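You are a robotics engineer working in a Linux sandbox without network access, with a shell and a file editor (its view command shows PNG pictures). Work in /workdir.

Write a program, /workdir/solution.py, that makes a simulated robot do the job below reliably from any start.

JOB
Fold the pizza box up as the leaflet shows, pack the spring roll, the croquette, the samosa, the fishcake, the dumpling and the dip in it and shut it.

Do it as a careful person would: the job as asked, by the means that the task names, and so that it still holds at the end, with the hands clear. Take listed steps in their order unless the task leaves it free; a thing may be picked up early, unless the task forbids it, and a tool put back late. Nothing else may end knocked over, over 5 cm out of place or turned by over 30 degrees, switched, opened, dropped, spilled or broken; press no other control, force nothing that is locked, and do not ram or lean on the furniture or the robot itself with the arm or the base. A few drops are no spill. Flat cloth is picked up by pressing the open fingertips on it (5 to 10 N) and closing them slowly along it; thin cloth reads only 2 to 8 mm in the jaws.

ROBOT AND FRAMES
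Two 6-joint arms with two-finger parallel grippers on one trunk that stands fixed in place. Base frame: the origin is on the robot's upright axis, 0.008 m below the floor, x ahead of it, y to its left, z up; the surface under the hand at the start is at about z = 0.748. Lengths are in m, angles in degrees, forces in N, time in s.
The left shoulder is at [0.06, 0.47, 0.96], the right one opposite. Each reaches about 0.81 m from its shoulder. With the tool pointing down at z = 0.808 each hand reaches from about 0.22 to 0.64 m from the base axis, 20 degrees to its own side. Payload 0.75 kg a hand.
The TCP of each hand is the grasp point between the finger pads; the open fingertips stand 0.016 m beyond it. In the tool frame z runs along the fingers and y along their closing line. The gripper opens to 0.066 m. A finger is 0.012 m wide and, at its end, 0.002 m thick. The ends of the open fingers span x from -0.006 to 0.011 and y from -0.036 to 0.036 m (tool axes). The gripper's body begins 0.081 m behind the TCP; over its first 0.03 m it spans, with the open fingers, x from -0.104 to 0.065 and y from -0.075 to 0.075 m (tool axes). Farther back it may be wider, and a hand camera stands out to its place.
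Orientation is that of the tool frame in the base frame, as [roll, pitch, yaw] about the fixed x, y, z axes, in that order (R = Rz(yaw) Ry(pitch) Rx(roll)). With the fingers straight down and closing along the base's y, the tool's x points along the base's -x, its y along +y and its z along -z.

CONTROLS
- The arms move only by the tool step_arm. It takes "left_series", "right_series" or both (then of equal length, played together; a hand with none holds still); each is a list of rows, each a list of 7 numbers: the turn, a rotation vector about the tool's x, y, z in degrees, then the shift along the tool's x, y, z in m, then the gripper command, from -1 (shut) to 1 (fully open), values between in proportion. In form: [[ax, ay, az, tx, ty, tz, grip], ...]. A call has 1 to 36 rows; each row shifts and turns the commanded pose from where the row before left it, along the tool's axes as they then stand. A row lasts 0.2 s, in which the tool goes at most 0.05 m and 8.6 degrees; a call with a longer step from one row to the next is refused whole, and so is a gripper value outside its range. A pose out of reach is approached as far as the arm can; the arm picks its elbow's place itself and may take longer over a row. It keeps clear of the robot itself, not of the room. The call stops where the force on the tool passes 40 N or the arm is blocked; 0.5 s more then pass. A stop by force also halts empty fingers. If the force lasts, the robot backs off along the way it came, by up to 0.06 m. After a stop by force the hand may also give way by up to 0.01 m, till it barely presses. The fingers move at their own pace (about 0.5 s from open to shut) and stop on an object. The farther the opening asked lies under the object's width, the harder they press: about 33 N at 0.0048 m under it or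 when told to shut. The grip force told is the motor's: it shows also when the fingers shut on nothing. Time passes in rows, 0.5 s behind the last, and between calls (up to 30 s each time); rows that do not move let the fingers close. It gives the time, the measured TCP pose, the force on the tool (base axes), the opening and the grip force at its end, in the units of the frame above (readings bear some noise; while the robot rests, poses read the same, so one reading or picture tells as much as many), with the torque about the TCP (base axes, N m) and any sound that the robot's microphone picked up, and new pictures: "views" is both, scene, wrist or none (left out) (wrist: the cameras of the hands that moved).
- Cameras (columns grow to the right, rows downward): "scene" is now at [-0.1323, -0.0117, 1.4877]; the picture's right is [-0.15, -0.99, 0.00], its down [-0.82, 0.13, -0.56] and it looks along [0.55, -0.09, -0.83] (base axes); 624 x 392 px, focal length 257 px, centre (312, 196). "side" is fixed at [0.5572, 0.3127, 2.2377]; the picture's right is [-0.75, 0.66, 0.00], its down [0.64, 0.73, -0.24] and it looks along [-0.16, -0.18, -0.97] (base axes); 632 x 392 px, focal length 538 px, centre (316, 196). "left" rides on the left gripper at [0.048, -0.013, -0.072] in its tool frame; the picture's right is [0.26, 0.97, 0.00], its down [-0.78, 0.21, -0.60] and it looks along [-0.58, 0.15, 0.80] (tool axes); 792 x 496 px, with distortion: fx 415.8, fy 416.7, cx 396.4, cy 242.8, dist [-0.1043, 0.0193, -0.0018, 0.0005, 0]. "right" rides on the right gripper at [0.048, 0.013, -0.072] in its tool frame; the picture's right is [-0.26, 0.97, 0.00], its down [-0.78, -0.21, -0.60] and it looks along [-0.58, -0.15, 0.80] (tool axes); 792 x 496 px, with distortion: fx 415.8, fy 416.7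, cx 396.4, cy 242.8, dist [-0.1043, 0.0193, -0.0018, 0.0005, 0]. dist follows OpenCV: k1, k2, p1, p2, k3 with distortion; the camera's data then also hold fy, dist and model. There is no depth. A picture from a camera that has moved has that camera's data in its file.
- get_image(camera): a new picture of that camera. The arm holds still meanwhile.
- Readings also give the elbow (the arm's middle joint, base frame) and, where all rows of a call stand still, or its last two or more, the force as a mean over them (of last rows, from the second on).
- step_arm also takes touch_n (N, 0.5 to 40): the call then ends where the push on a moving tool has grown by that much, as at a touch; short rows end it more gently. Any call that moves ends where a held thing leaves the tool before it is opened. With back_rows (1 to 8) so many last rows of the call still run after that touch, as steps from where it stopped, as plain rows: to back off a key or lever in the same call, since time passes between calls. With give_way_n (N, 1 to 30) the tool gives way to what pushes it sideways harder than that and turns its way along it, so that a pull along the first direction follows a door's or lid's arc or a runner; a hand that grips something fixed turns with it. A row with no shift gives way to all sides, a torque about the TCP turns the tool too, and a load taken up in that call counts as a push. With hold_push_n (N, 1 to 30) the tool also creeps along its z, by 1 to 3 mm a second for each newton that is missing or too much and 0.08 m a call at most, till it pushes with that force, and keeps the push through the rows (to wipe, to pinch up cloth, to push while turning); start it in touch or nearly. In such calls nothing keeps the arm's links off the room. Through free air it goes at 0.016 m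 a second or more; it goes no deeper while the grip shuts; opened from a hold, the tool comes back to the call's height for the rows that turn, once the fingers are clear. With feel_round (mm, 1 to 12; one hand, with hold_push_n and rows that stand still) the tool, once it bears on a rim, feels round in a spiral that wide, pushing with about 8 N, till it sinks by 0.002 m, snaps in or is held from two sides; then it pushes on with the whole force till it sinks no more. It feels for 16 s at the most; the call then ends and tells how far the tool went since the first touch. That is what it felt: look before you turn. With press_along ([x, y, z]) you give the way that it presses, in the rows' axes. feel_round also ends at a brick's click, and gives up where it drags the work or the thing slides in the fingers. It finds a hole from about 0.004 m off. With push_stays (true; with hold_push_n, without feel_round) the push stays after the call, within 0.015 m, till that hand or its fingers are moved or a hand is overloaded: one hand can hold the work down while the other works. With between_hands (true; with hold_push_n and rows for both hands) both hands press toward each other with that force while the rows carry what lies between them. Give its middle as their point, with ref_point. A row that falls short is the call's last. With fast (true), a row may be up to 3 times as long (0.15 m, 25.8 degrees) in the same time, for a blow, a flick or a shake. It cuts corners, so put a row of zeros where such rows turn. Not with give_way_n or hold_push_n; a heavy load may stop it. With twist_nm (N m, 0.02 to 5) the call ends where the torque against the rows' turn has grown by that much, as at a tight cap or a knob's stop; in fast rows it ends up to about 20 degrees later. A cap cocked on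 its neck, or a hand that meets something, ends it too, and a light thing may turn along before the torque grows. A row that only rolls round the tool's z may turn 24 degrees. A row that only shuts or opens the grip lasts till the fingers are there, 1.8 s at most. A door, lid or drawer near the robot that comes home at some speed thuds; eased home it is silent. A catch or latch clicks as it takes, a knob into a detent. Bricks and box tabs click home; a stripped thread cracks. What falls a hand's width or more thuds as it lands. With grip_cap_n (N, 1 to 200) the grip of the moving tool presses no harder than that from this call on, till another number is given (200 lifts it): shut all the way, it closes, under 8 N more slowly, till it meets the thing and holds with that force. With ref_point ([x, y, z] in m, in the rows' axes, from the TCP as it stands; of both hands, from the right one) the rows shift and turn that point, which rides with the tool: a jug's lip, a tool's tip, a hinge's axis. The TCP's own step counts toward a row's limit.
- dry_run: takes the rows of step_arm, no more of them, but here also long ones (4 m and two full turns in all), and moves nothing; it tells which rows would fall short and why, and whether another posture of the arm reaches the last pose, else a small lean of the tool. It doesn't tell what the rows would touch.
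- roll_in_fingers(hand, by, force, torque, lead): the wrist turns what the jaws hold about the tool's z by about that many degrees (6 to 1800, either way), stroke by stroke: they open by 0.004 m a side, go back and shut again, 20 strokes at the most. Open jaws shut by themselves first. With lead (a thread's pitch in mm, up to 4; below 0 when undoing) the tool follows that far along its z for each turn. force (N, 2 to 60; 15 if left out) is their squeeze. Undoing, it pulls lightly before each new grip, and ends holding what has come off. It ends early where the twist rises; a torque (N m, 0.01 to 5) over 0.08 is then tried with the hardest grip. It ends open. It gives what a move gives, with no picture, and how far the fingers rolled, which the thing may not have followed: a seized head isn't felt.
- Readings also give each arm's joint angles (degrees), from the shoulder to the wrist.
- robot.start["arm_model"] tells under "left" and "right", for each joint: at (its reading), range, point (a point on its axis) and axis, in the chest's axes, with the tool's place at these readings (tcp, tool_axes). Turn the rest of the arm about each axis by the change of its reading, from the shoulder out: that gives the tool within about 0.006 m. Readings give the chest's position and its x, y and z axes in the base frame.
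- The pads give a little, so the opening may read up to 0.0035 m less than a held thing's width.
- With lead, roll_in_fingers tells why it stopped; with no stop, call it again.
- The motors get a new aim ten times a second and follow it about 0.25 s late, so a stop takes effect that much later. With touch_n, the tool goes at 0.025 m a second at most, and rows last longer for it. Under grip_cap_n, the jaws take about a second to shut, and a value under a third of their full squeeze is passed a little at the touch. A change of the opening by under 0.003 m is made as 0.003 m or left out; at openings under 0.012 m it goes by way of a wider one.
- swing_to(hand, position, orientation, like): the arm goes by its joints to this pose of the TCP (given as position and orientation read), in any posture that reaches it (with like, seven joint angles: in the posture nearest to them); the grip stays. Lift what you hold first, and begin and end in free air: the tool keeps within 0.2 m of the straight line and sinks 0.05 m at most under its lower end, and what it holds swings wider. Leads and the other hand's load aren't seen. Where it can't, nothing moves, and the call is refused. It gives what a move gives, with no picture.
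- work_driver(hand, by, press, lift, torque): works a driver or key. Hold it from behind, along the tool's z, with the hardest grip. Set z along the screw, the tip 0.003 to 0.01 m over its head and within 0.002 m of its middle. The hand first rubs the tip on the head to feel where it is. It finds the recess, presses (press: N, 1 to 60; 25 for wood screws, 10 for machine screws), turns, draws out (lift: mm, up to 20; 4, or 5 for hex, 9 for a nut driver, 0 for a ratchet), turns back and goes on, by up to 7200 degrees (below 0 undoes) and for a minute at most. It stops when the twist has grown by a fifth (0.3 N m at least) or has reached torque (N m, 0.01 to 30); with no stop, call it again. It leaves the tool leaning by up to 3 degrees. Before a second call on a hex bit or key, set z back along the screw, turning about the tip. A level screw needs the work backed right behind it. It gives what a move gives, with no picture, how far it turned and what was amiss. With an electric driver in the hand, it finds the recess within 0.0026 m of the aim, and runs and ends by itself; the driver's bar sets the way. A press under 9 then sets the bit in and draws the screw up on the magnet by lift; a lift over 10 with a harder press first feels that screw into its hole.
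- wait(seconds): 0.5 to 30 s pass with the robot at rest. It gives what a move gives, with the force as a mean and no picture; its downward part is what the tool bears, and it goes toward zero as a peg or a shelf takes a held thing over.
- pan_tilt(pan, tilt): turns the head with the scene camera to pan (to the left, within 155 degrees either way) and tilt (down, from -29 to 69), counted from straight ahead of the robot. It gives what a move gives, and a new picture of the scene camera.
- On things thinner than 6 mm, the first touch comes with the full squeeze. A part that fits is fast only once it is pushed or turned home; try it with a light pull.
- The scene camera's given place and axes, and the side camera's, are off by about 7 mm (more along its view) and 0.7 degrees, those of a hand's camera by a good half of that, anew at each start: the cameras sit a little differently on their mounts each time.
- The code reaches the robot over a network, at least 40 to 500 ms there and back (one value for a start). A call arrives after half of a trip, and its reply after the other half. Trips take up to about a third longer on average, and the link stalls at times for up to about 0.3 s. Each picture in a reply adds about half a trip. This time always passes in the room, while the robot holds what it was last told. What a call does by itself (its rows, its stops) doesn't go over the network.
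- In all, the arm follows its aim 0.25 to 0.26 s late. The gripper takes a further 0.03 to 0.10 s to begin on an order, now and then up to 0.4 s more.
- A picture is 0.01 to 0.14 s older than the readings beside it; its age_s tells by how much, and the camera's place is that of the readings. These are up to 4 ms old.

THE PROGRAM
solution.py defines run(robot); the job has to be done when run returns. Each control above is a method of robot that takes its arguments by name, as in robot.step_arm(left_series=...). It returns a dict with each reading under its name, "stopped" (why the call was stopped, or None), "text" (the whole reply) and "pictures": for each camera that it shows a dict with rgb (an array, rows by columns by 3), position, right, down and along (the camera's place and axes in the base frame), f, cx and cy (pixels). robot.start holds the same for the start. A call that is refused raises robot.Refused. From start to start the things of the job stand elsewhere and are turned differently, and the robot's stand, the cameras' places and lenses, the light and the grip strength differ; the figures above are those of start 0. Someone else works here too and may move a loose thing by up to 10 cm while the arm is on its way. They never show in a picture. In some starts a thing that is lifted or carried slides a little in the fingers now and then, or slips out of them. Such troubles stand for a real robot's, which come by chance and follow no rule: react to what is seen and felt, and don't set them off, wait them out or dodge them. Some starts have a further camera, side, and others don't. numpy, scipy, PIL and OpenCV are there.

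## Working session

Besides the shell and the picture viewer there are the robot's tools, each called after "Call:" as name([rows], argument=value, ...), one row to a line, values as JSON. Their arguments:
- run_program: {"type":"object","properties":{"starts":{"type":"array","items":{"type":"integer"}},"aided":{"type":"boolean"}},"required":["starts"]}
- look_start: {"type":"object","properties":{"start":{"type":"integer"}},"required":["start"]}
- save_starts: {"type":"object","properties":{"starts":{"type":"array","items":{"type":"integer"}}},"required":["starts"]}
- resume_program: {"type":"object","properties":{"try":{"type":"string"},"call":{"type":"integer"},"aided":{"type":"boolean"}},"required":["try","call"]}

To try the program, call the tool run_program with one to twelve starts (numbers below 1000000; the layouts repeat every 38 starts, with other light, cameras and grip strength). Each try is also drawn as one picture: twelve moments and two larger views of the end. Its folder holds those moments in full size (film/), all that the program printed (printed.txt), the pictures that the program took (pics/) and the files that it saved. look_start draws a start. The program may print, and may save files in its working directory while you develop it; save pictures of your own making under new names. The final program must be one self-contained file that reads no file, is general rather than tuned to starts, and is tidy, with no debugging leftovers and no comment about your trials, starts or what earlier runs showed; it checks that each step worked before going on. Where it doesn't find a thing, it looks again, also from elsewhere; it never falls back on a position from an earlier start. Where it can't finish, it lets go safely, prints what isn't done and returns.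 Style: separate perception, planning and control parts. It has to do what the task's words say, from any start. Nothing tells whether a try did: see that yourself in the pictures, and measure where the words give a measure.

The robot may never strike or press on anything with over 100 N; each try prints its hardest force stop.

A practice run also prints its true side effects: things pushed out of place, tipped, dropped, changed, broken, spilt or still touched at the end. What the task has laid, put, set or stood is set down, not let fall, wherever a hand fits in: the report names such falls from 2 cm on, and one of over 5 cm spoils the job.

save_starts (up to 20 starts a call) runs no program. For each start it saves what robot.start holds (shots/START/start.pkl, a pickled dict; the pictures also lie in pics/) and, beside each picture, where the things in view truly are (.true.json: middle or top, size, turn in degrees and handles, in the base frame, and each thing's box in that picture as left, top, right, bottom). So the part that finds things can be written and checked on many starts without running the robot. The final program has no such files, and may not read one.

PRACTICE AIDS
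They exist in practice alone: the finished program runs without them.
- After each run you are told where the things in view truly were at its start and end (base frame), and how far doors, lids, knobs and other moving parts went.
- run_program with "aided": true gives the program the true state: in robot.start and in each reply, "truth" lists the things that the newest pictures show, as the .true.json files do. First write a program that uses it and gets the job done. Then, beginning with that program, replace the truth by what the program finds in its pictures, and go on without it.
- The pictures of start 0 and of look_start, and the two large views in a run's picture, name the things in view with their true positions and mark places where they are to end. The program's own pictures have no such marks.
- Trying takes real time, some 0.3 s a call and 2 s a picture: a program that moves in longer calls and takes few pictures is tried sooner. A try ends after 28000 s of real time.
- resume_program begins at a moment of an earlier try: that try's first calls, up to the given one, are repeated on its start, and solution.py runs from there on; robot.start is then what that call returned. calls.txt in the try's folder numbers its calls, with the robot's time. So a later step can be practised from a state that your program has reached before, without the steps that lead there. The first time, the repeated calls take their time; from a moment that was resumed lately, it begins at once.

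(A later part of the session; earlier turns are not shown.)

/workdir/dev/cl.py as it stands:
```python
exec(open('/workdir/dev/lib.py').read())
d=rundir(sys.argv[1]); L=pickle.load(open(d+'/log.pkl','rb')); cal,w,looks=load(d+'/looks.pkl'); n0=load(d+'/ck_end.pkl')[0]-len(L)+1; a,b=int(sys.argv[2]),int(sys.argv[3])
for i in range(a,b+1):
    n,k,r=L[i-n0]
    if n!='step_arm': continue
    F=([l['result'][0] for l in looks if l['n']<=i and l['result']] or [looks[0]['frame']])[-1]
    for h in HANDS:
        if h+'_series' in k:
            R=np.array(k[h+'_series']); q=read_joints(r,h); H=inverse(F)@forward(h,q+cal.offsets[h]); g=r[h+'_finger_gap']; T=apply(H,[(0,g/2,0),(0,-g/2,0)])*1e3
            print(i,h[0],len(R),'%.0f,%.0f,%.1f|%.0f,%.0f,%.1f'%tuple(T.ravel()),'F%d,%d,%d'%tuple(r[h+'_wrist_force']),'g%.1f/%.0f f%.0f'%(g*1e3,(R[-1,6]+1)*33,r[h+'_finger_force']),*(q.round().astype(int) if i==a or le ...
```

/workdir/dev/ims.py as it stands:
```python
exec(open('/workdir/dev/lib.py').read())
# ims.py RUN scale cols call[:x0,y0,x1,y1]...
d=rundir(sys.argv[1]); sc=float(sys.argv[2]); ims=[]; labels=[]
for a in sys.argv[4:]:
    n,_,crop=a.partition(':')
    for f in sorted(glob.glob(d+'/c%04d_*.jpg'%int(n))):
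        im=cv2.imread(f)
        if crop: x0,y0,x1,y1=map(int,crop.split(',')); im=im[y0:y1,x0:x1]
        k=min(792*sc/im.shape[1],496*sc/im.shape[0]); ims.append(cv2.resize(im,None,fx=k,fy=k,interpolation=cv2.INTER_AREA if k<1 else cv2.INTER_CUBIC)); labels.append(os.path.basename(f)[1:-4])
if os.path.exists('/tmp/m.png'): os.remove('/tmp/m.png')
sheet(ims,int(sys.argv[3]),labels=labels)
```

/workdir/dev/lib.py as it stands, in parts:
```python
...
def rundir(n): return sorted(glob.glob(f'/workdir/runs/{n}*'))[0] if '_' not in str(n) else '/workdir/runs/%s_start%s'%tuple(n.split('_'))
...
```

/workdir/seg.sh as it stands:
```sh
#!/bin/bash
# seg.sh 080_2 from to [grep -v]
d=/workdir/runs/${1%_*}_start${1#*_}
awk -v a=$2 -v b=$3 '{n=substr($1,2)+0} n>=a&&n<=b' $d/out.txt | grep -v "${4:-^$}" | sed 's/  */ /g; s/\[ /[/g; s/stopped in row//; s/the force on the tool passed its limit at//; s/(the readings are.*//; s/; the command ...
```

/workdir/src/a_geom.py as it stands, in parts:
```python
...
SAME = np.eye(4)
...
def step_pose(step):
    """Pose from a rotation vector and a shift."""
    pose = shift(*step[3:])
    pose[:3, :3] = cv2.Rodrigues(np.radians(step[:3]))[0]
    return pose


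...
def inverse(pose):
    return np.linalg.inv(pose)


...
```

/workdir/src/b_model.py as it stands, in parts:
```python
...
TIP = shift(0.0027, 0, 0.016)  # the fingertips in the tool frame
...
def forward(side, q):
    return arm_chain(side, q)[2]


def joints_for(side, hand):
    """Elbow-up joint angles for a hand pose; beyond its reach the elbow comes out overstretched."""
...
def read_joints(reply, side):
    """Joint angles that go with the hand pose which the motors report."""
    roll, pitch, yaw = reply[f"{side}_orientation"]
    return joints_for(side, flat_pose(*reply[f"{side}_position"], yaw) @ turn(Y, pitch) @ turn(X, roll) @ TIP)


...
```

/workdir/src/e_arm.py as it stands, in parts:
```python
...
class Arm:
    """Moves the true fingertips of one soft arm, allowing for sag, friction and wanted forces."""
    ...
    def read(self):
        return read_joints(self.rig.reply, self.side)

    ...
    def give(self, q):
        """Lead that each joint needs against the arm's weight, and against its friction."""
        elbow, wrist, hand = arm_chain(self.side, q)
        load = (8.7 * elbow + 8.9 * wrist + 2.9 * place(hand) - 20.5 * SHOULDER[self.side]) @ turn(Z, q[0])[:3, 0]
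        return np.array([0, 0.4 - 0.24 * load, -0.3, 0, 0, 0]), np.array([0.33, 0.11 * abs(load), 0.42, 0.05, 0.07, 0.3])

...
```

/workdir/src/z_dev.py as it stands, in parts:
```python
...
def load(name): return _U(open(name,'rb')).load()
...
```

View /tmp/m.png

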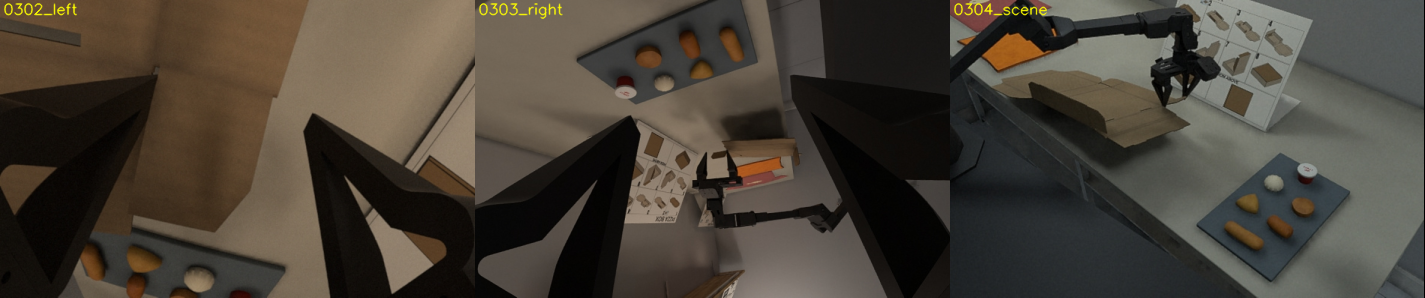

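```bash
cd /workdir && W=150 ./seg.sh 080_34 354 463 EXC; echo; W=150 ./seg.sh 080_5 508 715 EXC; echo;  W=150 ./seg.sh 080_9 520 600 EXC; echo; W=150 ./seg.sh 080_2 570 640 EXC
```

```text
[354] look 21 box 459 227 y-7.2 err 2 -1 0 -0.2 t0 ns=83/84
[354] CK 1 t=685 real=601
[360] look 22 box 459 222 y-7.2 err 2 -6 0 -0.2 t0
[371] look 23 box 459 224 y-7.0 err 1 -7 0 -1.0 t0
[371] ready l[nfe,-0.005,-90,-1,0.04] r[0.07,90,-0.19,45]
[378] snap 457 231 743 y-6 t0 nfe159 nbe-2 fs82 F3,-2,-1 g1.9
[385] look 24 box 458 225 y-6.7 err 1 -6 0 -0.7 t0 ns=84/84 nfe=93/93
[388] MOVE l[ns,0,0,1] to 388 225 0
[394] look 25 box 458 228 y-6.9 err 1 -2 0 0.1 t0
[413] look 26 box 388 226 y0.5 err 1 0 0 -0.5 t0 ns=84/84 fs=82/82
[420] look 27 box 390 227 y0.4 err 3 1 0 -0.6 t0
[432] look 28 box 389 228 y0.5 err 2 2 0 -0.5 t0
[432] ready l[ffe,0.005,90,-1,0.04] r[-0.07,90,-0.135,30]
[447] look 29 box 389 225 y0.3 err 2 -1 0 -0.7 t0 fs=82 ffe=-1 !fbe=0/6
[452] look 30 box 389 227 y0.3 err 2 1 0 -0.7 t0
[463] look 31 box 388 226 y0.4 err 1 -2 0 -0.6 t0
[463] ready l[ffe,0.005,90,-1,0.04] r[-0.07,90,-0.135,30]

[508] look 35 box 382 303 y-14.3 err 7 -4 -1 -0.3 t0 fs=85/85 fbe=94/92
[508] CK 2 t=887 real=887
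[511] MOVE l[ns,0,0,1] to 375 262 8
[518] look 36 box 380 306 y-14.3 err 5 0 -1 -0.3 t0
[530] look 37 box 376 262 y7.6 err 4 1 -1 -0.4 t0 ns=84/84 fs=85/85
[535] look 38 box 376 261 y7.6 err 4 0 -1 -0.4 t0
[546] look 39 box 377 256 y7.4 err 6 -5 -1 -0.6 t0
[546] ready r[-0.068,0] l[ns,-0.04,0,1] l[0.068,0]
[553] snap 370 262 748 y7 t4 bw1 ns87 nfe93 nbe92 fbe92 F3,-3,-2 g1.9
[556] snap 370 264 748 y8 t4 bw1 ns87 nfe93 nbe92 ffe93 F1,-1,1 g0.0
[560] snap 370 262 734 y8 t0 fw9 wt5 iw4 nfe93 nbe92 ffe93 F1,0,2 g0.0
[562] snap 372 264 734 y9 t0 fw38 wt26 iw8 nfe93 nbe92 ffe93 F-3,-9,1 g0.0
[569] snap 372 265 734 y9 t0 fw91 wt71 iw14 nfe108 nbe92 ffe103 F11,4,8 g53.1
[577] snap 347 267 734 y4 t0 fw90 wt86 iw10 nfe95 ffe103 fbe92 F-4,3,13 g42.0
[579] snap 348 267 734 y4 t0 fw90 wt85 iw10 nfe94 ffe102 fbe92 F-11,9,27 g40.2
[580] STOPPED  3 (left hand):  40 N 
[594] look 40 box 363 300 y1.9 err 6 -2 -1 -1.1 t0 fw=56 wt=-2 iw=50/2
[599] look 41 box 362 302 y2.0 err 5 0 -1 -1.0 t0 !wt=-2/50 !iw=50/2
[610] look 42 box 367 305 y2.0 err 8 4 -1 -1.0 t0 !wt=-2/50 !iw=50/2
[610] ready r[-0.068,0] l[ns,-0.04,0,1] l[0.068,0]
[619] snap 358 302 751 y2 t5 fw52 wt50 iw2 bw1 ns86 nfe94 nbe92 ffe94 F2,-3,-4 g1.9
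[622] snap 358 302 751 y2 t5 fw52 wt50 iw2 bw1 ns86 nfe94 nbe92 ffe94 F0,0,2 g0.0
[626] snap 359 300 734 y3 t0 fw51 wt50 iw2 nfe94 nbe92 ffe94 F0,0,3 g0.0
[628] snap 359 300 734 y3 t0 fw51 wt50 iw2 nfe94 nbe92 ffe94 F-3,-8,2 g0.0
[635] snap 359 306 734 y4 t0 fw91 wt84 iw7 nfe94 nbe92 ffe96 F4,0,0 g50.6
[644] snap 348 313 734 y1 t0 fw89 wt92 iw11 nfe94 ffe94 fbe92 F2,0,6 g44.2
[646] snap 347 314 734 y1 t0 fw91 wt98 iw24 ns91 nfe93 fs91 ffe93 fbe92 F0,0,8 g40.1
[648] snap 346 315 734 y1 t0 fw90 wt97 iw46 nfe92 ffe92 fbe92 F-3,4,3 g35.6
[650] snap 350 312 734 y1 t0 fw90 wt98 iw52 nfe92 ffe91 fbe92 F-7,4,5 g31.0
[652] snap 353 312 734 y0 t0 fw90 wt98 iw57 nfe92 ffe91 fbe92 F-6,5,9 g28.8
[654] snap 354 312 734 y0 t0 fw89 wt96 iw63 fbe92 F-7,7,12 g24.6
[656] snap 355 312 734 y0 t0 fw89 wt85 iw80 fbe92 F-4,6,11 g20.5
[682] look 43 box 361 313 y0.8 err 7 3 -1 -0.2 t0 fw=83 wt=92/77 iw=90
[682] CK 3 t=1106 real=1123
[682] MOVE l[fs,0,0,1] to 400 225 0
[687] look 44 box 360 307 y0.6 err 6 -3 -1 -0.4 t0 !wt=90/77 !iw=90/102
[702] look 45 box 400 231 y-0.3 err 4 1 -1 -0.3 t0 !wt=90/80 !iw=90/100
[709] look 46 box 400 229 y-0.1 err 4 -1 -1 -0.1 t0 !wt=90/80 !iw=90/100
[710] HEARD click, click

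[526] look 35 box 359 217 y1.3 err -1 -1 -2 0.3 t0
[526] ready r[-0.068,0] l[ns,0,0,1] l[0.068,0]
[532] snap 357 219 762 y1 t4 bw1 ns86 nfe92 nbe93 ffe93 F1,-4,-2 g1.7
[535] snap 357 221 761 y1 t4 bw1 ns86 nfe92 nbe93 ffe93 F1,0,1 g0.0
[539] snap 357 219 746 y1 t0 fw8 wt4 iw4 nfe92 nbe93 ffe93 F1,0,1 g0.0
[541] snap 358 224 746 y2 t0 fw28 wt43 iw14 nfe92 nbe93 ffe93 F-2,-9,2 g0.0
[548] snap 358 224 746 y2 t0 fw91 wt74 iw14 nfe102 nbe93 ffe103 F5,0,8 g52.9
[558] snap 351 222 746 y1 t0 fw91 wt91 iw12 nfe94 fs92 ffe102 fbe93 F1,0,5 g43.1
[560] snap 351 221 746 y1 t0 fw91 wt83 iw36 nfe94 fs92 ffe99 fbe93 F0,0,12 g40.3
[562] snap 351 221 746 y1 t0 fw90 wt98 iw41 nfe92 ffe92 fbe93 F-3,5,5 g35.0
[564] snap 352 219 746 y1 t0 fw90 wt98 iw54 nfe92 ffe92 fbe93 F-3,4,2 g29.7
[566] snap 353 216 746 y1 t0 fw90 wt98 iw59 nfe91 ffe91 fbe93 F-2,3,3 g27.7
[568] snap 353 217 746 y1 t0 fw89 wt91 iw70 fbe93 F-6,6,4 g23.5
[570] snap 353 217 747 y1 t0 fw90 wt71 iw109 nbe93 F-2,2,5 g8.1
[575] STOPPED  1 (right hand): the held thing left the tool
[576] STOPPED  1 (right hand): the held thing left the tool
[585] snap 359 220 747 y0 t0 fw90 wt73 iw108 fbe93 F-1,-4,25 g0.0
[588] snap 359 220 747 y0 t0 fw90 wt79 iw100 fbe93 F0,-1,28 g0.0
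[595] look 36 FAIL the wall top was not seen clearly box 359 217 y1.3 err 0 -4 -3 1.3 t0 fw=90/90 wt=90/79 iw=90/100
[600] look 37 box 358 221 y0.4 err -1 0 -3 0.4 t0 fw=88/90 wt=96/79 iw=92/100
[600] CK 3 t=1015 real=1033

[574] snap 409 257 746 y-6 t0 fw88 wt79 iw18 nfe95 nbe92 ffe98 F4,0,7 g52.6
[582] snap 403 254 746 y-7 t0 fw91 wt87 iw17 nfe94 ffe99 fbe93 F2,0,4 g42.8
[584] snap 402 254 746 y-7 t0 fw91 wt98 iw25 nfe93 fs91 ffe94 fbe93 F-2,2,7 g40.0
[586] snap 402 251 746 y-7 t0 fw91 wt98 iw39 nfe93 fs91 ffe93 fbe93 F-5,4,7 g35.3
[588] snap 403 249 746 y-7 t0 fw90 wt98 iw51 nfe92 fs91 ffe92 fbe93 F-7,6,3 g30.2
[590] snap 403 248 746 y-7 t0 fw90 wt98 iw56 nfe91 fs91 ffe92 fbe93 F-4,6,5 g28.1
[592] snap 404 248 746 y-7 t0 fw89 wt97 iw62 fs91 fbe93 F-7,6,5 g23.8
[594] snap 405 247 746 y-7 t0 fw89 wt83 iw83 fbe93 F-5,6,4 g18.7
[599] STOPPED  1 (right hand): the held thing left the tool
[600] STOPPED  1 (right hand): the held thing left the tool
[609] snap 408 249 748 y-7 t1 fw90 wt79 iw102 fbe93 F0,1,19 g0.0
[610] HEARD click, click
[612] snap 407 248 748 y-7 t1 fw90 wt82 iw97 fbe93 F1,2,23 g0.0
[619] look 42 box 409 252 y-7.0 err 2 4 0 0.0 t0 fw=85/90 wt=94/82 iw=64/97
[625] look 43 box 407 250 y-7.3 err 0 2 0 -0.3 t0 !wt=94/82 !iw=64/97
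[637] look 44 box 408 249 y-7.4 err 2 1 1 -0.4 t0 !wt=94/82 !iw=64/97
[637] ready r[-0.068,0] l[ns,-0.04,0,1] l[0.068,0]
```

```bash
cd /workdir && W=150 ./seg.sh 068_23 460 514 EXC; python3 dev/cl.py 080_9 548 589; python3 dev/ims.py 080_9 0.45 4 548 558 562 568 570 585 588 597
```

```text
[465] snap 381 237 741 y2 t0 fw90 wt84 iw18 nfe99 nbe93 ffe103 F3,0,8 g51.3
[474] snap 377 235 741 y1 t0 fw91 wt90 iw18 ns91 nfe98 fs92 ffe100 fbe93 F2,-2,3 g41.8
[476] snap 376 234 741 y1 t0 fw91 wt98 iw32 nfe93 fs91 ffe93 fbe93 F-1,2,4 g39.1
[478] snap 376 232 741 y0 t0 fw91 wt98 iw41 nfe93 fs91 ffe93 fbe93 F-4,5,6 g35.3
[480] snap 378 227 741 y0 t0 fw90 wt98 iw52 nfe92 fs91 ffe92 fbe93 F-3,4,2 g31.2
[481] STOPPED  3 (left hand): the held thing left the tool
[483] snap 378 226 741 y0 t0 fw90 wt98 iw57 nfe92 fs91 ffe92 fbe93 F0,1,1 g28.9
[485] snap 379 225 742 y0 t1 fw89 wt96 iw63 fbe93 F-4,3,0 g23.9
[487] snap 381 220 746 y0 t2 fw89 wt85 iw80 nbe93 F-3,3,2 g19.8
[499] HEARD click, click
[500] snap 382 224 745 y0 t2 fw90 wt80 iw100 fbe93 F0,1,19 g0.0
[503] snap 380 223 742 y0 t1 fw90 wt90 iw89 fbe93 F2,5,26 g0.0
[510] look 2 FAIL the wall top was not seen clearly box 386 228 y-0.6 err 7 6 2 -0.6 t0 fw=90/89 wt=90/90 iw=90/89
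[514] look 3 box 386 229 y-0.9 err 7 7 2 -0.9 t0 fw=81/89 wt=90/90 iw=84/89
[514] CK 3 t=827 real=161
549 l 2 -108,6,30.6|-107,6,30.6 F0,2,-7 g1.7/0 f33 
550 l 3 -126,2,34.0|-86,2,34.2 F0,1,-3 g39.8/40 f0 
551 l 5 -127,3,111.9|-87,3,112.2 F0,0,-3 g39.8/40 f0 
552 l 17 68,-59,86.5|68,-114,86.8 F-5,5,1 g54.9/55 f0 
553 l 1 70,-61,85.2|70,-115,85.3 F-5,5,1 g54.9/55 f0 
554 l 1 69,-60,87.3|69,-115,87.6 F7,-5,-1 g54.9/55 f0 
555 l 1 68,-59,84.6|68,-114,84.6 F-2,2,0 g54.9/55 f0 
556 l 5 68,-60,51.1|68,-115,50.9 F0,-1,1 g54.9/55 f0 
557 l 3 67,-65,45.9|67,-108,45.7 F1,0,5 g43.1/43 f0 
559 l 3 67,-69,38.5|67,-109,38.4 F0,0,12 g40.3/40 f0 
561 l 3 66,-70,21.9|66,-105,21.4 F-3,5,5 g35.0/35 f2 
563 l 3 68,-78,13.7|68,-107,13.6 F-3,4,2 g29.7/31 f2 
565 l 3 69,-82,8.8|69,-110,9.0 F-2,3,3 g27.7/29 f2 
567 l 3 69,-86,8.9|69,-109,8.9 F-6,6,4 g23.5/22 f14 
569 l 6 70,-100,9.0|70,-108,9.0 F-2,2,5 g8.1/0 f28 
571 r 3 -79,-111,85.2|-79,-150,50.3 F3,6,-3 g52.1/52 f0 
572 r 2 -86,-91,74.3|-85,-114,56.3 F-3,-4,1 g28.8/0 f0 
573 r 1 -85,-97,52.5|-85,-107,44.7 F-1,-2,3 g12.6/0 f5 
574 r 1 -84,-97,55.0|-84,-107,47.3 F-2,0,-7 g12.3/0 f9 
575 r 1 -54,-105,72.7|-54,-105,72.7 F0,-1,0 g0.0/0 f23 stopped in row 1 (right hand): the held 
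576 r 1 -65,-99,74.2|-65,-99,74.2 F0,2,0 g0.0/0 f23 stopped in row 1 (right hand): the held 
577 r 1 -67,-99,73.8|-67,-99,73.8 F0,0,0 g0.0/0 f24 
578 r 1 -69,-101,70.0|-69,-101,70.0 F0,0,1 g0.0/0 f24 
579 r 1 -68,-103,62.3|-68,-103,62.3 F-2,-5,2 g0.0/0 f24 
580 r 3 -69,-103,54.6|-69,-103,54.6 F-4,-6,4 g0.0/0 f23 
581 l 3 73,-98,10.1|73,-107,10.1 F-1,1,-1 g8.7/0 f8 
582 r 3 -69,-102,54.0|-69,-102,54.0 F-3,-4,8 g0.0/0 f24 
583 r 3 -69,-102,53.9|-69,-102,53.9 F-4,-3,14 g0.0/0 f24 
584 r 5 -68,-101,53.8|-68,-101,53.8 F-1,-4,25 g0.0/0 f24 
586 l 3 74,-87,9.4|74,-117,9.5 F0,0,0 g29.7/30 f0 
587 r 3 -68,-101,53.5|-68,-101,53.5 F0,-1,28 g0.0/0 f24 
589 r 3 -68,-101,53.9|-68,-101,53.9 F-2,-2,1 g0.0/0 f23 
```

View /tmp/m.png

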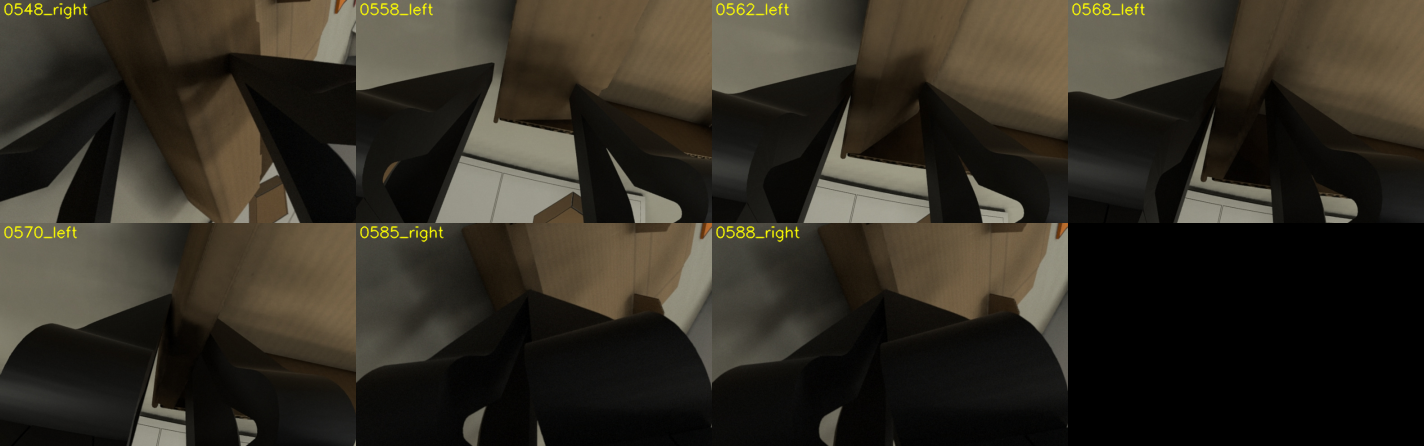

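```bash
cd /workdir && python3 dev/cl.py 080_9 533 547 q | grep ' r '; python3 dev/cl.py 080_5 554 568 q| grep ' r '; python3 dev/cl.py 080_5 657 668 q | grep ' r '; python3 dev/cl.py 080_2 563 573 q| grep ' r ';  W=150 ./seg.sh 080_2 1036 1200 EXC | sed 's/fw[0-9]* wt[0-9]* //; s/iw[0-9]* //'
```

```text
533 r 6 -65,-208,5.6|-65,-208,5.6 F1,0,1 g0.0/0 f25 54 39 102 75 22 -11 
540 r 12 -61,-155,64.5|-61,-155,64.5 F-2,-9,2 g0.0/0 f25 57 37 92 55 26 14 
542 r 3 -64,-151,64.6|-64,-189,29.4 F0,0,3 g51.8/52 f0 56 37 98 73 24 -6 
543 r 17 -64,-72,59.1|-64,-110,23.3 F-3,-9,7 g52.1/52 f0 61 48 77 55 25 18 
544 r 1 -64,-71,58.3|-64,-108,22.4 F-4,-12,8 g52.1/52 f0 61 48 77 55 25 18 
545 r 1 -64,-70,57.5|-64,-108,21.4 F0,-6,9 g52.4/52 f2 61 48 77 55 25 18 
546 r 1 -64,-70,56.6|-64,-108,20.4 F2,-2,8 g52.6/52 f2 61 48 77 55 24 19 
547 r 1 -64,-70,56.4|-64,-108,19.9 F5,0,8 g52.9/52 f2 61 48 77 55 24 18 
554 r 5 -64,-208,5.7|-64,-208,5.7 F1,-1,1 g0.0/0 f23 52 49 84 57 31 -1 
561 r 12 -59,-157,61.8|-59,-157,61.8 F-3,-9,1 g0.0/0 f23 56 48 74 47 35 16 
563 r 3 -62,-153,64.0|-62,-191,28.7 F5,6,-3 g51.8/52 f0 54 48 80 59 32 2 
564 r 17 -57,-75,61.3|-58,-113,25.4 F-3,-9,5 g51.9/52 f0 59 60 56 45 36 23 
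565 r 1 -57,-74,58.3|-58,-112,22.5 F-2,-12,8 g52.0/52 f0 59 60 55 45 36 23 
566 r 1 -57,-74,57.8|-58,-111,21.6 F2,-5,8 g52.4/52 f1 59 60 55 45 35 23 
567 r 1 -57,-73,56.4|-58,-112,20.0 F9,3,7 g52.9/52 f3 59 60 56 45 35 23 
568 r 1 -58,-73,55.8|-59,-112,19.2 F11,4,8 g53.1/52 f3 60 60 56 45 35 23 
657 r 4 -87,-111,90.3|-86,-148,56.2 F4,7,-3 g50.5/52 f0 65 54 60 38 33 36 
658 r 2 -89,-94,73.5|-89,-99,69.1 F0,-2,1 g7.0/0 f0 67 64 38 25 44 51 
659 r 1 -88,-95,58.5|-88,-95,58.5 F0,2,3 g0.0/0 f0 67 66 38 26 42 50 
660 r 1 -68,-105,61.4|-68,-105,61.4 F6,12,-2 g0.0/0 f0 65 64 40 26 41 49 
661 r 1 -68,-103,60.9|-68,-103,60.9 F-3,-12,2 g0.0/0 f0 65 65 39 26 42 50 
662 r 1 -68,-101,65.8|-68,-101,65.8 F-3,-9,0 g0.0/0 f0 65 65 38 26 42 50 
663 r 1 -70,-102,62.5|-70,-102,62.5 F6,11,-3 g0.0/0 f0 65 65 39 26 42 50 
664 r 3 -72,-105,45.3|-72,-105,45.3 F-3,-5,1 g0.0/0 f0 66 66 40 26 41 49 
666 r 3 -74,-109,33.3|-74,-109,33.3 F-3,-7,2 g0.0/0 f0 66 67 41 27 40 48 
667 r 4 -76,-114,-0.3|-76,-114,-0.3 F-4,-10,5 g0.0/0 f0 66 70 40 27 40 48 
668 r 5 -76,-114,-0.4|-76,-114,-0.4 F3,6,9 g0.0/0 f0 66 69 41 27 38 48 
566 r 12 -61,-156,59.2|-61,-156,59.2 F-3,-11,1 g0.0/0 f26 60 44 79 36 24 37 
568 r 3 -63,-152,64.3|-63,-190,29.0 F3,4,-2 g51.8/52 f0 59 42 87 58 18 13 
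569 r 17 -62,-71,60.2|-63,-109,24.5 F-4,-9,6 g51.8/52 f0 62 56 60 33 26 43 
570 r 1 -62,-69,59.3|-63,-107,23.0 F0,-4,5 g52.2/52 f0 62 57 60 33 25 43 
571 r 1 -62,-69,58.6|-63,-107,22.1 F1,-1,7 g52.6/52 f2 62 57 60 32 25 43 
572 r 1 -63,-70,58.0|-63,-108,21.5 F0,-3,9 g52.9/52 f3 62 57 59 33 25 43 
573 r 1 -63,-72,53.5|-63,-111,17.6 F4,0,7 g52.6/52 f2 62 57 60 32 25 43 
[1036] look 67 box 377 61 y-9.1 err 0 1 1 -0.1 t0
[1036] CK 13 t=2102 real=2085
[1042] look 68 box 379 61 y-9.1 err 2 1 1 -0.1 t0
[1042] ready l[0,0] r[0,0]
[1052] snap 377 60 746 y-9 t0 bw51 l8 fbe93 F2,0,-3 g0.0
[1056] snap 377 62 746 y-9 t0 bw71 nbe92 fbe93 F0,0,-3 g0.0
[1059] snap 378 63 750 y-9 t2 bw76 nbe92 fbe93 F0,1,2 g15.5
[1062] snap 377 62 746 y-9 t0 bw88 nbe92 fbe93 F-2,1,2 g32.4
[1065] snap 377 62 746 y-9 t0 bw90 nbe92 fbe93 F-3,1,3 g49.3
[1068] snap 377 62 746 y-9 t0 bw89 l12 fbe93 F-3,1,3 g65.9
[1071] snap 377 62 746 y-9 t0 bw91 l26 fbe93 F0,4,-2 g65.9
[1074] snap 377 62 746 y-9 t0 bw91 l65 lf75 F0,3,-1 g65.9
[1075] pusher lag 2
[1082] look 69 box 380 63 y-8.9 err 3 1 1 0.1 t0 l=66/66
[1086] snap 377 62 746 y-9 t0 bw91 l66 lf75 nbe93 fbe93 F-3,-4,0 g61.9
[1089] snap 377 62 746 y-9 t0 bw91 l72 lf75 nbe93 fbe93 F0,1,2 g61.9
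[1092] snap 377 62 746 y-9 t0 bw87 l80 lf97 nbe93 fbe93 F4,3,-1 g36.4
[1093] STOPPED  4 (right hand): the held thing left the tool
[1096] snap 378 63 746 y-9 t0 bw87 l84 lf107 nbe89 fbe89 F3,2,0 g28.8
[1099] snap 378 64 746 y-9 t0 bw86 l81 lf87 nbe89 fbe89 F-2,-7,1 g32.0
[1102] snap 378 64 746 y-9 t0 bw89 l79 lf75 nbe90 fbe90 F5,7,-2 g60.1
[1108] snap 378 64 746 y-9 t0 bw90 l84 lf61 fbe90 F-1,-1,-1 g60.1
[1119] look 70 box 381 62 y-8.9 err 3 -2 1 0.1 t0 bw=53/53 l=52/52 !lf=90/61
[1124] look 71 box 381 64 y-8.9 err 3 0 1 0.1 t0 !lf=90/61
[1124] ready l[0,0] r[0,0]
[1134] snap 378 64 746 y-9 t0 bw53 nbe89 fbe89 F0,0,-2 g0.0
[1138] snap 377 63 746 y-9 t0 bw63 nbe89 fbe89 F2,0,-4 g0.0
[1141] snap 378 64 746 y-9 t0 bw80 nbe89 fbe89 F0,0,2 g15.8
[1144] snap 378 64 746 y-9 t0 bw80 nbe89 fbe89 F1,0,1 g32.8
[1147] snap 378 64 746 y-9 t0 bw72 nbe89 fbe89 F-4,2,3 g49.7
[1150] snap 378 64 746 y-9 t0 bw66 l54 fbe89 F-4,1,4 g65.9
[1153] snap 378 64 746 y-9 t0 bw90 nbe90 fbe90 F0,3,-4 g65.9
[1156] snap 378 64 746 y-9 t0 bw90 l67 lf61 F-1,3,-3 g65.9
[1157] pusher lag 4
[1164] look 72 box 382 64 y-8.8 err 4 0 1 0.2 t0 l=69/70 !lf=90/61
[1168] snap 378 64 746 y-9 t0 bw89 l70 lf61 nbe90 fbe90 F-4,-5,0 g61.9
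[1171] snap 378 64 746 y-9 t0 bw88 l76 lf68 nbe90 fbe90 F0,2,2 g61.9
[1174] snap 378 64 746 y-9 t0 bw87 l80 lf94 nbe90 fbe90 F4,3,-1 g36.4
[1177] snap 378 64 746 y-9 t0 bw87 l85 lf102 nbe89 fbe89 F-1,-2,4 g28.8
[1180] snap 378 64 746 y-9 t0 bw87 l85 lf91 nbe89 fbe89 F-3,-6,2 g31.7
[1183] snap 378 64 746 y-9 t0 bw87 l85 lf91 nbe89 fbe89 F5,6,-2 g59.8
[1189] snap 378 64 746 y-9 t0 bw88 lf88 fbe90 F2,3,1 g59.8
[1200] look 73 box 380 63 y-8.9 err 2 -1 1 0.1 t0 bw=90/88 l=88
[1200] CK 14 t=2410 real=2476
[1200] CK end t=2410 real=2476
```

```bash
cd /workdir && for a in "5 1130 1175" "9 975 1017"; do set -- $a; W=150 ./seg.sh 080_$1 $2 $3 EXC | sed 's/fw[0-9]* wt[0-9]* //; s/iw[0-9]* //; s/[nf]be[0-9]* //g'; done;  python3 dev/cl.py 080_2 1083 1107 | grep ' r '; python3 dev/cl.py 080_9 978 1005 | grep ' r '; python3 dev/ims.py 080_2 0.45 4 1085 1088 1091 1095 1098 1101 1096 1108
```

```text
[1135] look 69 box 324 142 y-8.5 err 4 -2 -1 -0.5 t0 !wt=90/84 l=64/67
[1142] snap 321 144 734 y-8 t0 bw90 l67 lf76 F0,0,1 g61.5
[1145] snap 321 144 734 y-8 t0 bw91 l74 lf76 F0,2,1 g61.6
[1148] snap 321 144 734 y-8 t0 bw89 l77 lf102 F2,5,-1 g35.9
[1151] snap 322 144 734 y-8 t0 bw87 l85 lf103 F0,-1,3 g30.5
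[1154] snap 322 143 734 y-8 t0 bw87 l86 lf91 F-3,-8,0 g33.2
[1157] snap 322 143 734 y-8 t0 bw87 l86 lf91 F3,8,-2 g60.2
[1163] snap 322 143 734 y-8 t0 bw88 l92 lf88 F0,0,2 g60.3
[1175] look 70 box 325 141 y-8.2 err 3 -2 -1 -0.2 t0 bw=92/88 l=89/92
[1175] CK 14 t=1950 real=2047
[1175] CK end t=1950 real=2047
[979] look 60 box 341 81 y-1.2 err -2 2 -2 -0.2 t0 !wt=90/80 !iw=90/99 l=67/67
[985] snap 343 79 746 y-1 t0 bw90 l68 lf75 fwg93 F-3,-4,0 g61.9
[988] snap 343 79 746 y-1 t0 bw91 l73 lf75 F0,1,2 g62.2
[991] snap 343 80 746 y-1 t0 bw86 l80 lf98 F2,1,0 g36.4
[994] snap 344 80 746 y-1 t0 bw87 l84 lf108 F1,0,2 g29.7
[997] snap 344 81 746 y-1 t0 bw87 l85 lf91 F-4,-8,0 g31.1
[1000] snap 344 81 746 y-1 t0 bw87 l85 lf91 F5,7,-1 g60.2
[1006] snap 344 80 746 y-1 t0 bw90 lf89 F-2,-3,7 g60.5
[1017] look 61 box 343 81 y-0.8 err -1 1 -2 0.2 t0 bw=88/88 l=90/92
[1017] CK 14 t=1763 real=1873
[1017] CK end t=1763 real=1873
1083 r 9 2,-40,143.2|2,-96,117.6 F-4,-5,0 g61.9/62 f0 52 30 82 16 47 49 
1084 r 1 1,-38,144.8|1,-94,118.6 F-3,-4,0 g61.9/62 f0 
1087 r 12 2,-58,103.2|2,-114,76.8 F0,1,2 g61.9/62 f0 
1090 r 5 3,-62,94.6|3,-93,75.6 F4,3,-1 g36.4/36 f1 
1093 r 6 4,-65,82.8|4,-89,67.3 F1,1,0 g28.8/30 f2 stopped in row 4 (right hand): the held 
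1094 r 3 4,-65,81.7|4,-89,66.1 F3,2,0 g28.8/30 f2 
1097 r 9 4,-62,90.9|4,-92,82.1 F-2,-7,1 g32.0/32 f2 
1100 r 6 2,-60,90.0|2,-117,72.9 F5,7,-2 g60.1/60 f0 
1103 r 5 4,-60,73.2|4,-116,51.0 F0,0,2 g60.1/60 f0 
1104 r 3 4,-62,70.7|4,-118,48.6 F0,0,3 g60.5/60 f0 
1105 r 3 0,-68,71.3|0,-125,51.1 F0,0,-2 g60.1/60 f0 
980 r 9 -0,-38,143.2|0,-95,117.6 F-3,-6,0 g61.9/62 f0 
981 r 1 1,-38,142.7|1,-94,116.6 F4,6,0 g62.2/62 f0 
982 r 1 1,-37,147.6|1,-93,121.2 F3,2,-1 g61.9/62 f0 
983 r 1 -1,-38,144.8|-1,-95,118.8 F-3,-4,0 g61.9/62 f0 
986 r 12 2,-58,102.5|2,-115,76.2 F0,1,2 g62.2/62 f0 
989 r 5 4,-62,96.4|3,-93,77.4 F2,1,0 g36.4/36 f0 
992 r 6 4,-66,79.4|4,-91,63.3 F1,0,2 g29.7/30 f2 
995 r 8 3,-65,78.7|2,-95,70.7 F-4,-8,0 g31.1/32 f0 
998 r 6 3,-63,78.1|3,-121,62.2 F5,7,-1 g60.2/60 f0 
1001 r 5 3,-65,58.5|3,-121,37.7 F0,1,3 g59.9/60 f0 
1002 r 3 2,-68,53.7|2,-124,33.0 F1,3,2 g60.2/60 f0 
1003 r 3 1,-69,47.3|0,-126,27.0 F1,0,6 g60.5/60 f2 
```

View /tmp/m.png

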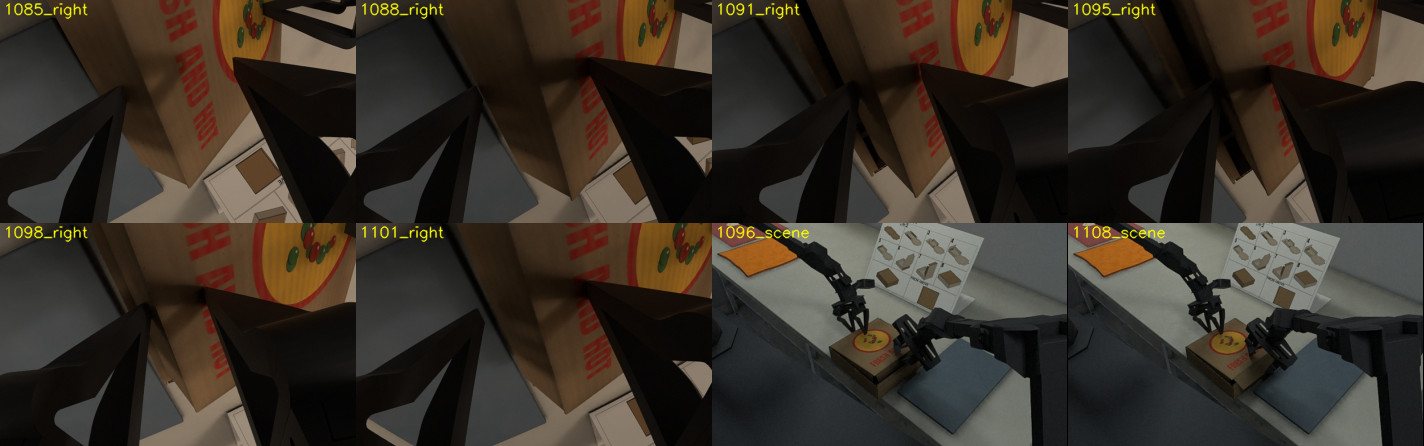

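```bash
cd /workdir && cat > /tmp/t.py <<'EOF'
exec(open('/workdir/dev/lib.py').read())
d=rundir('080_2'); L=pickle.load(open(d+'/log.pkl','rb'))
n,k,r=L[1093]; print({a:b for a,b in r.items() if not a.startswith('left')}); print(np.array(k['right_series'])); print(np.array(L[1094][1]['right_series']))
import collections
keys=collections.Counter()
for f in glob.glob('runs/*/log.pkl'):
    try: L=pickle.load(open(f,'rb'))
    except Exception: continue
    for x in L:
        try:
            n,k,r=x; keys.update((n,a) for a in r if not a.startswith(('left_','right_','chest')))
        except Exception: pass
print(keys)
EOF
python3 /tmp/t.py; grep -h -A3 -i "dry_run" runs/*/calls.txt runs/*/printed.txt | head -8 | cut -c1-400; sed -n 1093,1095p runs/080_start2/calls.txt | cut -c1-300
```

```text
{'stopped': 'stopped in row 4 (right hand): the held thing left the tool; the commanded pose is now the measured one', 'clock': 2187.3, 'right_position': [0.3729, -0.0245, 0.8344], 'right_orientation': [147.7, 1.4, 173.2], 'right_wrist_force': [1.8, 1.6, 0.4], 'right_moment': [-0.01, -0.02, -0.03], 'right_finger_gap': 0.0288, 'right_finger_force': 1.8, 'right_joint angles': [48.9, 32.2, 0.0, 94.5, 34.9, 29.8, 28.2], 'right_elbow': [0.198, -0.3118, 1.1821], "right joints allow a turn about the tool's z of": [140.0, -200.0], 'chest position': [0.0001, -0.0, 0.96], 'chest axes': [[1.0, 0.0, 0.0], [0.0, 1.0, 0.0], [0.0, 0.0, 1.0]], 'stops so far': '2, the hardest at 40 N', 'stopped in row 4 (right hand)': 'the held thing left the tool; the commanded pose is now the measured one', 'truth': [{'name': 'pizza box', 'centre': [0.378, 0.063, 0.746], 'size': [0.203, 0.213, 0.003], 'yaw': -9.0, 'tilt': 0, 'foot_top_z': [0.745, 0.748]}, {'name': 'spring roll', 'centre': [0.332, 0.106, 0.76],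 'size': [0.085, 0.027, 0.024], 'yaw': -94.0, 'tilt': 0, 'foot_top_z': [0.748, 0.772]}, {'name': 'pizza box inside', 'top': [0.378, 0.065, 0.748], 'size': [0.176, 0.176], 'yaw': -9.0}, {'name': 'croquette', 'centre': [0.432, 0.075, 0.761], 'size': [0.056, 0.029, 0.026], 'yaw': -103.0, 'tilt': 0, 'foot_top_z': [0.748, 0.774]}, {'name': 'samosa', 'centre': [0.399, 0.112, 0.758], 'size': [0.052, 0.051, 0.02], 'yaw': -70.0, 'tilt': 0, 'foot_top_z': [0.748, 0.768]}, {'name': 'fishcake', 'centre': [0.378, 0.048, 0.757], 'size': [0.048, 0.047, 0.018], 'yaw': -106.0, 'tilt': 0, 'foot_top_z': [0.748, 0.766]}, {'name': 'dumpling', 'centre': [0.409, 0.01, 0.761], 'size': [0.044, 0.044, 0.026], 'yaw': -84.0, 'tilt': 0, 'foot_top_z': [0.748, 0.774]}, {'name': 'dip', 'centre': [0.335, 0.021, 0.763], 'size': [0.044, 0.044, 0.031], 'yaw': -151.0, 'tilt': 0, 'foot_top_z': [0.748, 0.779]}, {'name': 'pizza box lid flap', 'centre': [0.364, -0.024, 0.81], 'handles': [[0.364, -0.022, 0.797]], 'moves': 'turns', 'axis': [0.99, -0.16, 0.0], 'pivot': [0.364, -0.027, 0.831], 'now': 107.1, 'shut_open': [90.0, 0.0]}, {'name': 'pizza box wall top', 'centre': [0.361, -0.039, 0.798], 'moves': 'turns', 'axis': [-0.99, 0.16, 0.0], 'pivot': [0.361, -0.043, 0.797], 'now': 90.3, 'shut_open': [90.0, 0.0]}, {'name': 'pizza box back wall', 'centre': [0.395, 0.17, 0.772], 'moves': 'turns', 'axis': [0.99, -0.16, 0.0], 'pivot': [0.394, 0.168, 0.746], 'now': 86.7, 'shut_open': [90.0, 0.0]}, {'name': 'pizza box inner wall', 'centre': [0.362, -0.036, 0.772], 'handles': [[0.362, -0.035, 0.755]], 'moves': 'turns', 'axis': [-0.99, 0.16, 0.0], 'pivot': [0.362, -0.036, 0.798], 'now': 88.9, 'shut_open': [90.0, 0.0]}, {'name': 'pizza box front wall', 'centre': [0.361, -0.043, 0.772], 'moves': 'turns', 'axis': [-0.99, 0.16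, 0.0], 'pivot': [0.361, -0.042, 0.746], 'now': 89.4, 'shut_open': [90.0, 0.0]}, {'name': 'pizza box lid', 'centre': [0.379, 0.072, 0.814], 'moves': 'turns', 'axis': [0.99, -0.16, 0.0], 'pivot': [0.395, 0.171, 0.797], 'now': 83.7, 'shut_open': [90.0, 0.0]}, {'name': 'pizza box right back ear', 'centre': [0.466, 0.154, 0.772], 'handles': [[0.445, 0.157, 0.768]], 'moves': 'turns', 'axis': [0.01, 0.0, 1.0], 'pivot': [0.494, 0.149, 0.773], 'now': 89.4, 'shut_open': [90.0, 0.0]}, {'name': 'pizza box left back ear', 'centre': [0.322, 0.177, 0.772], 'handles': [[0.343, 0.173, 0.762]], 'moves': 'turns', 'axis': [0.01, 0.0, -1.0], 'pivot': [0.293, 0.181, 0.773], 'now': 89.4, 'shut_open': [90.0, 0.0]}], 'pictures': {}}
[[ 0.618  0.497  0.286  0.002 -0.009  0.011 -0.091]
 [-0.248 -0.013  0.     0.    -0.003  0.004 -0.091]
 [-0.248 -0.013  0.     0.    -0.003  0.003 -0.091]
 [-0.248 -0.013  0.     0.    -0.003  0.003 -0.091]
 [-0.    -0.     0.     0.     0.     0.    -0.091]
 [-0.    -0.     0.    -0.     0.     0.    -0.091]]
[[-1.068 -0.222 -0.614  0.005  0.003  0.001 -0.091]
 [-0.     0.    -0.     0.     0.     0.    -0.091]
 [ 0.     0.    -0.     0.     0.    -0.    -0.091]]
Counter({('step_arm', 'stopped'): 7647, ('step_arm', 'clock'): 7647, ('step_arm', 'truth'): 7647, ('step_arm', 'pictures'): 7647, ('step_arm', "left joints allow a turn about the tool's z of"): 5707, ('get_image', 'stopped'): 3325, ('get_image', 'taken'): 3325, ('get_image', 'truth'): 3325, ('get_image', 'pictures'): 3325, ('step_arm', 'text'): 3091, ('step_arm', "right joints allow a turn about the tool's z of"): 1940, ('step_arm', 'stops so far'): 1367, ('step_arm', 'head pan, tilt'): 1106, ('get_image', 'text'): 977, ('wait', 'stopped'): 944, ('wait', 'clock'): 944, ('wait', 'truth'): 944, ('wait', 'pictures'):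 944, ('wait', 'stops so far'): 235, ('wait', 'head pan, tilt'): 141, ('wait', 'text'): 106, ('start', 'stopped'): 86, ('start', 'clock'): 86, ('start', 'truth'): 86, ('start', 'pictures'): 86, ('start', 'arm_model'): 86, ('start', 'text'): 56, ('start', 'taken'): 41, ('step_arm', 'left hand out of reach, approached as far as the arm can'): 20, ('dry_run', 'stopped'): 18, ('dry_run', 'text'): 18, ('dry_run', 'left hand would fall short'): 18, ('dry_run', 'truth'): 18, ('dry_run', 'pictures'): 18, ('start', "right joints allow a turn about the tool's z of"): 16, ('start', 'head pan, tilt'): 11, ('start', "left joints allow a turn about the tool's z of"): 9, ('step_arm', 'stopped in row 3 (left hand)'): 7, ('step_arm', 'stopped in row 1 (right hand)'): 6, ('step_arm', 'stopped in row 2 (left hand)'): 5, ('step_arm', 'stopped in row 4 (left hand)'): 5, ('step_arm', 'heard'): 5, ('step_arm', 'stopped in row 1 (left hand)'): 3, ('step_arm', 'stopped in row 8 (left hand)'): 3, ('step_arm', 'stopped in row 6 (left hand)'): 2, ('step_arm', 'right hand out of reach, approached as far as the arm can'): 2, ('step_arm', 'stopped in row 15 (left hand)'): 1, ('step_arm', 'stopped in row 5 (left hand)'): 1, ('step_arm', 'the left forearm leant on something, up to 8 N'): 1, ('step_arm', 'stopped in row 4 (right hand)'): 1, ('step_arm', 'the left wrist leant on something, up to 4 N'): 1, ('step_arm', 'stopped in row 10 (left hand)'): 1})
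12 15.5 s dry_run
--
14 40.3 s dry_run
15 40.4 s dry_run
16 40.5 s dry_run
17 40.6 s dry_run
18 40.8 s dry_run
19 40.9 s dry_run
1093 2187.3 s step_arm
1094 2188.7 s step_arm
1095 2189.1 s get_image
```

```bash
cd /workdir && cat > dev/stops.py <<'EOF'
exec(open('/workdir/dev/lib.py').read())
for d in [d for a in sys.argv[1:] for d in sorted(glob.glob(f'runs/{a}*'))]:
    L=pickle.load(open(d+'/log.pkl','rb'))
    for i,(n,k,r) in enumerate(L):
        if n!='step_arm' or not (r['stopped'] or any('out of reach' in x for x in r)): continue
        h='left' if 'left_series' in k else 'right'; A=Arm.__new__(Arm); A.side=h
        q0=read_joints(r,h); C0=forward(h,q0)@inverse(TIP); M=SAME.copy(); qc=q0.copy(); head=np.zeros(6); obs=[]; fresh=False
        for j in range(i+1,len(L)):
            n2,k2,r2=L[j]
            if n2=='step_arm' and h+'_series' in k2:
                if r2['stopped'] or any('out of reach' in x for x in r2): break
                for row in k2[h+'_series']:
                    M=M@step_pose(np.array(row[:6])); q=joints_for(h,C0@M@TIP); head=np.clip(head+(q-qc)/np.maximum(A.give(q)[1],0.05),-1,1); qc=q
                fresh=len(k2[h+'_series'])>=7
            if n2=='wait' and k2['seconds']<1 and fresh: obs.append((M,head,read_joints(r2,h))); fresh=False
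        if len(obs)<2: continue
        def res(x):
            out=[]
            for M,head,qr in obs:
                sag,fr=A.give(qr); out.append((joints_for(h,forward(h,q0+x)@inverse(TIP)@M@TIP)-sag-fr*head-qr)*[1,1,1,0.5,1,0.5])
            return np.concatenate(out)
        s=least_squares(res,np.zeros(6),loss='soft_l1',f_scale=0.2); sag,fr=A.give(q0)
        print(d[5:],i,h[0],(r['stopped'] or 'reach')[27:48],len(obs),'cmd-read',s.x.round(1),'rms %.2f'%np.sqrt(np.mean(s.fun**2)),'sag',sag[1:3].round(1),'fr',fr[1].round(1))
EOF
python3 dev/stops.py 080 068 058
```

```text
080_start2 128 l ): the force on the t 3 cmd-read [-0.1 -0.9  0.4  0.  -0.3 -0.1] rms 0.12 sag [-1.3 -0.3] fr 0.8
080_start2 177 l ): the force on the t 37 cmd-read [ 0.2 -1.4  0.3  0.3 -0.2  0. ] rms 0.29 sag [-1.7 -0.3] fr 0.9
080_start2 600 r d): the held thing le 11 cmd-read [-0.2 -1.3 -0.1  0.3 -0.3 -0.2] rms 0.19 sag [-1.8 -0.3] fr 1.0
080_start2 1093 r d): the held thing le 4 cmd-read [-0.  -0.7 -0.2  0.1 -0.1 -0.2] rms 0.20 sag [-1.4 -0.3] fr 0.8
080_start34 81 l ): the held thing lef 4 cmd-read [ 0.  -1.2 -0.1  0.2  0.3 -0.3] rms 0.15 sag [-1.8 -0.3] fr 1.0
080_start34 164 l ): the force on the t 18 cmd-read [-0.1 -1.1  0.3 -0.1 -0.4 -0.4] rms 0.28 sag [-1.6 -0.3] fr 0.9
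080_start5 300 l ): the force on the t 11 cmd-read [-0.1 -0.4  0.  -0.1 -0.1  0. ] rms 0.18 sag [-1.2 -0.3] fr 0.7
080_start5 580 l ): the force on the t 16 cmd-read [ 0.2 -1.   0.2 -0.1 -0.2  0.2] rms 0.22 sag [-1.5 -0.3] fr 0.9
080_start5 668 r  10 cmd-read [ 0.3  0.4  0.8 -0.1  0.6 -0.6] rms 0.26 sag [-2.  -0.3] fr 1.1
080_start9 84 l ): the held thing lef 33 cmd-read [ 0.1 -1.1 -0.1  0.2 -0.   0.1] rms 0.31 sag [-1.5 -0.3] fr 0.9
080_start9 576 r d): the held thing le 11 cmd-read [ 0.1 -1.  -0.3  0.1 -0.   0.2] rms 0.20 sag [-1.6 -0.3] fr 0.9
068_start23 56 l ): the held thing lef 6 cmd-read [ 0.  -1.  -0.1 -0.1 -0.1  0. ] rms 0.20 sag [-1.6 -0.3] fr 0.9
058_start23 246 l ): the held thing lef 8 cmd-read [ 0.1 -1.1  0.3  1.1  0.  -0.8] rms 0.17 sag [-1.2 -0.3] fr 0.7
```

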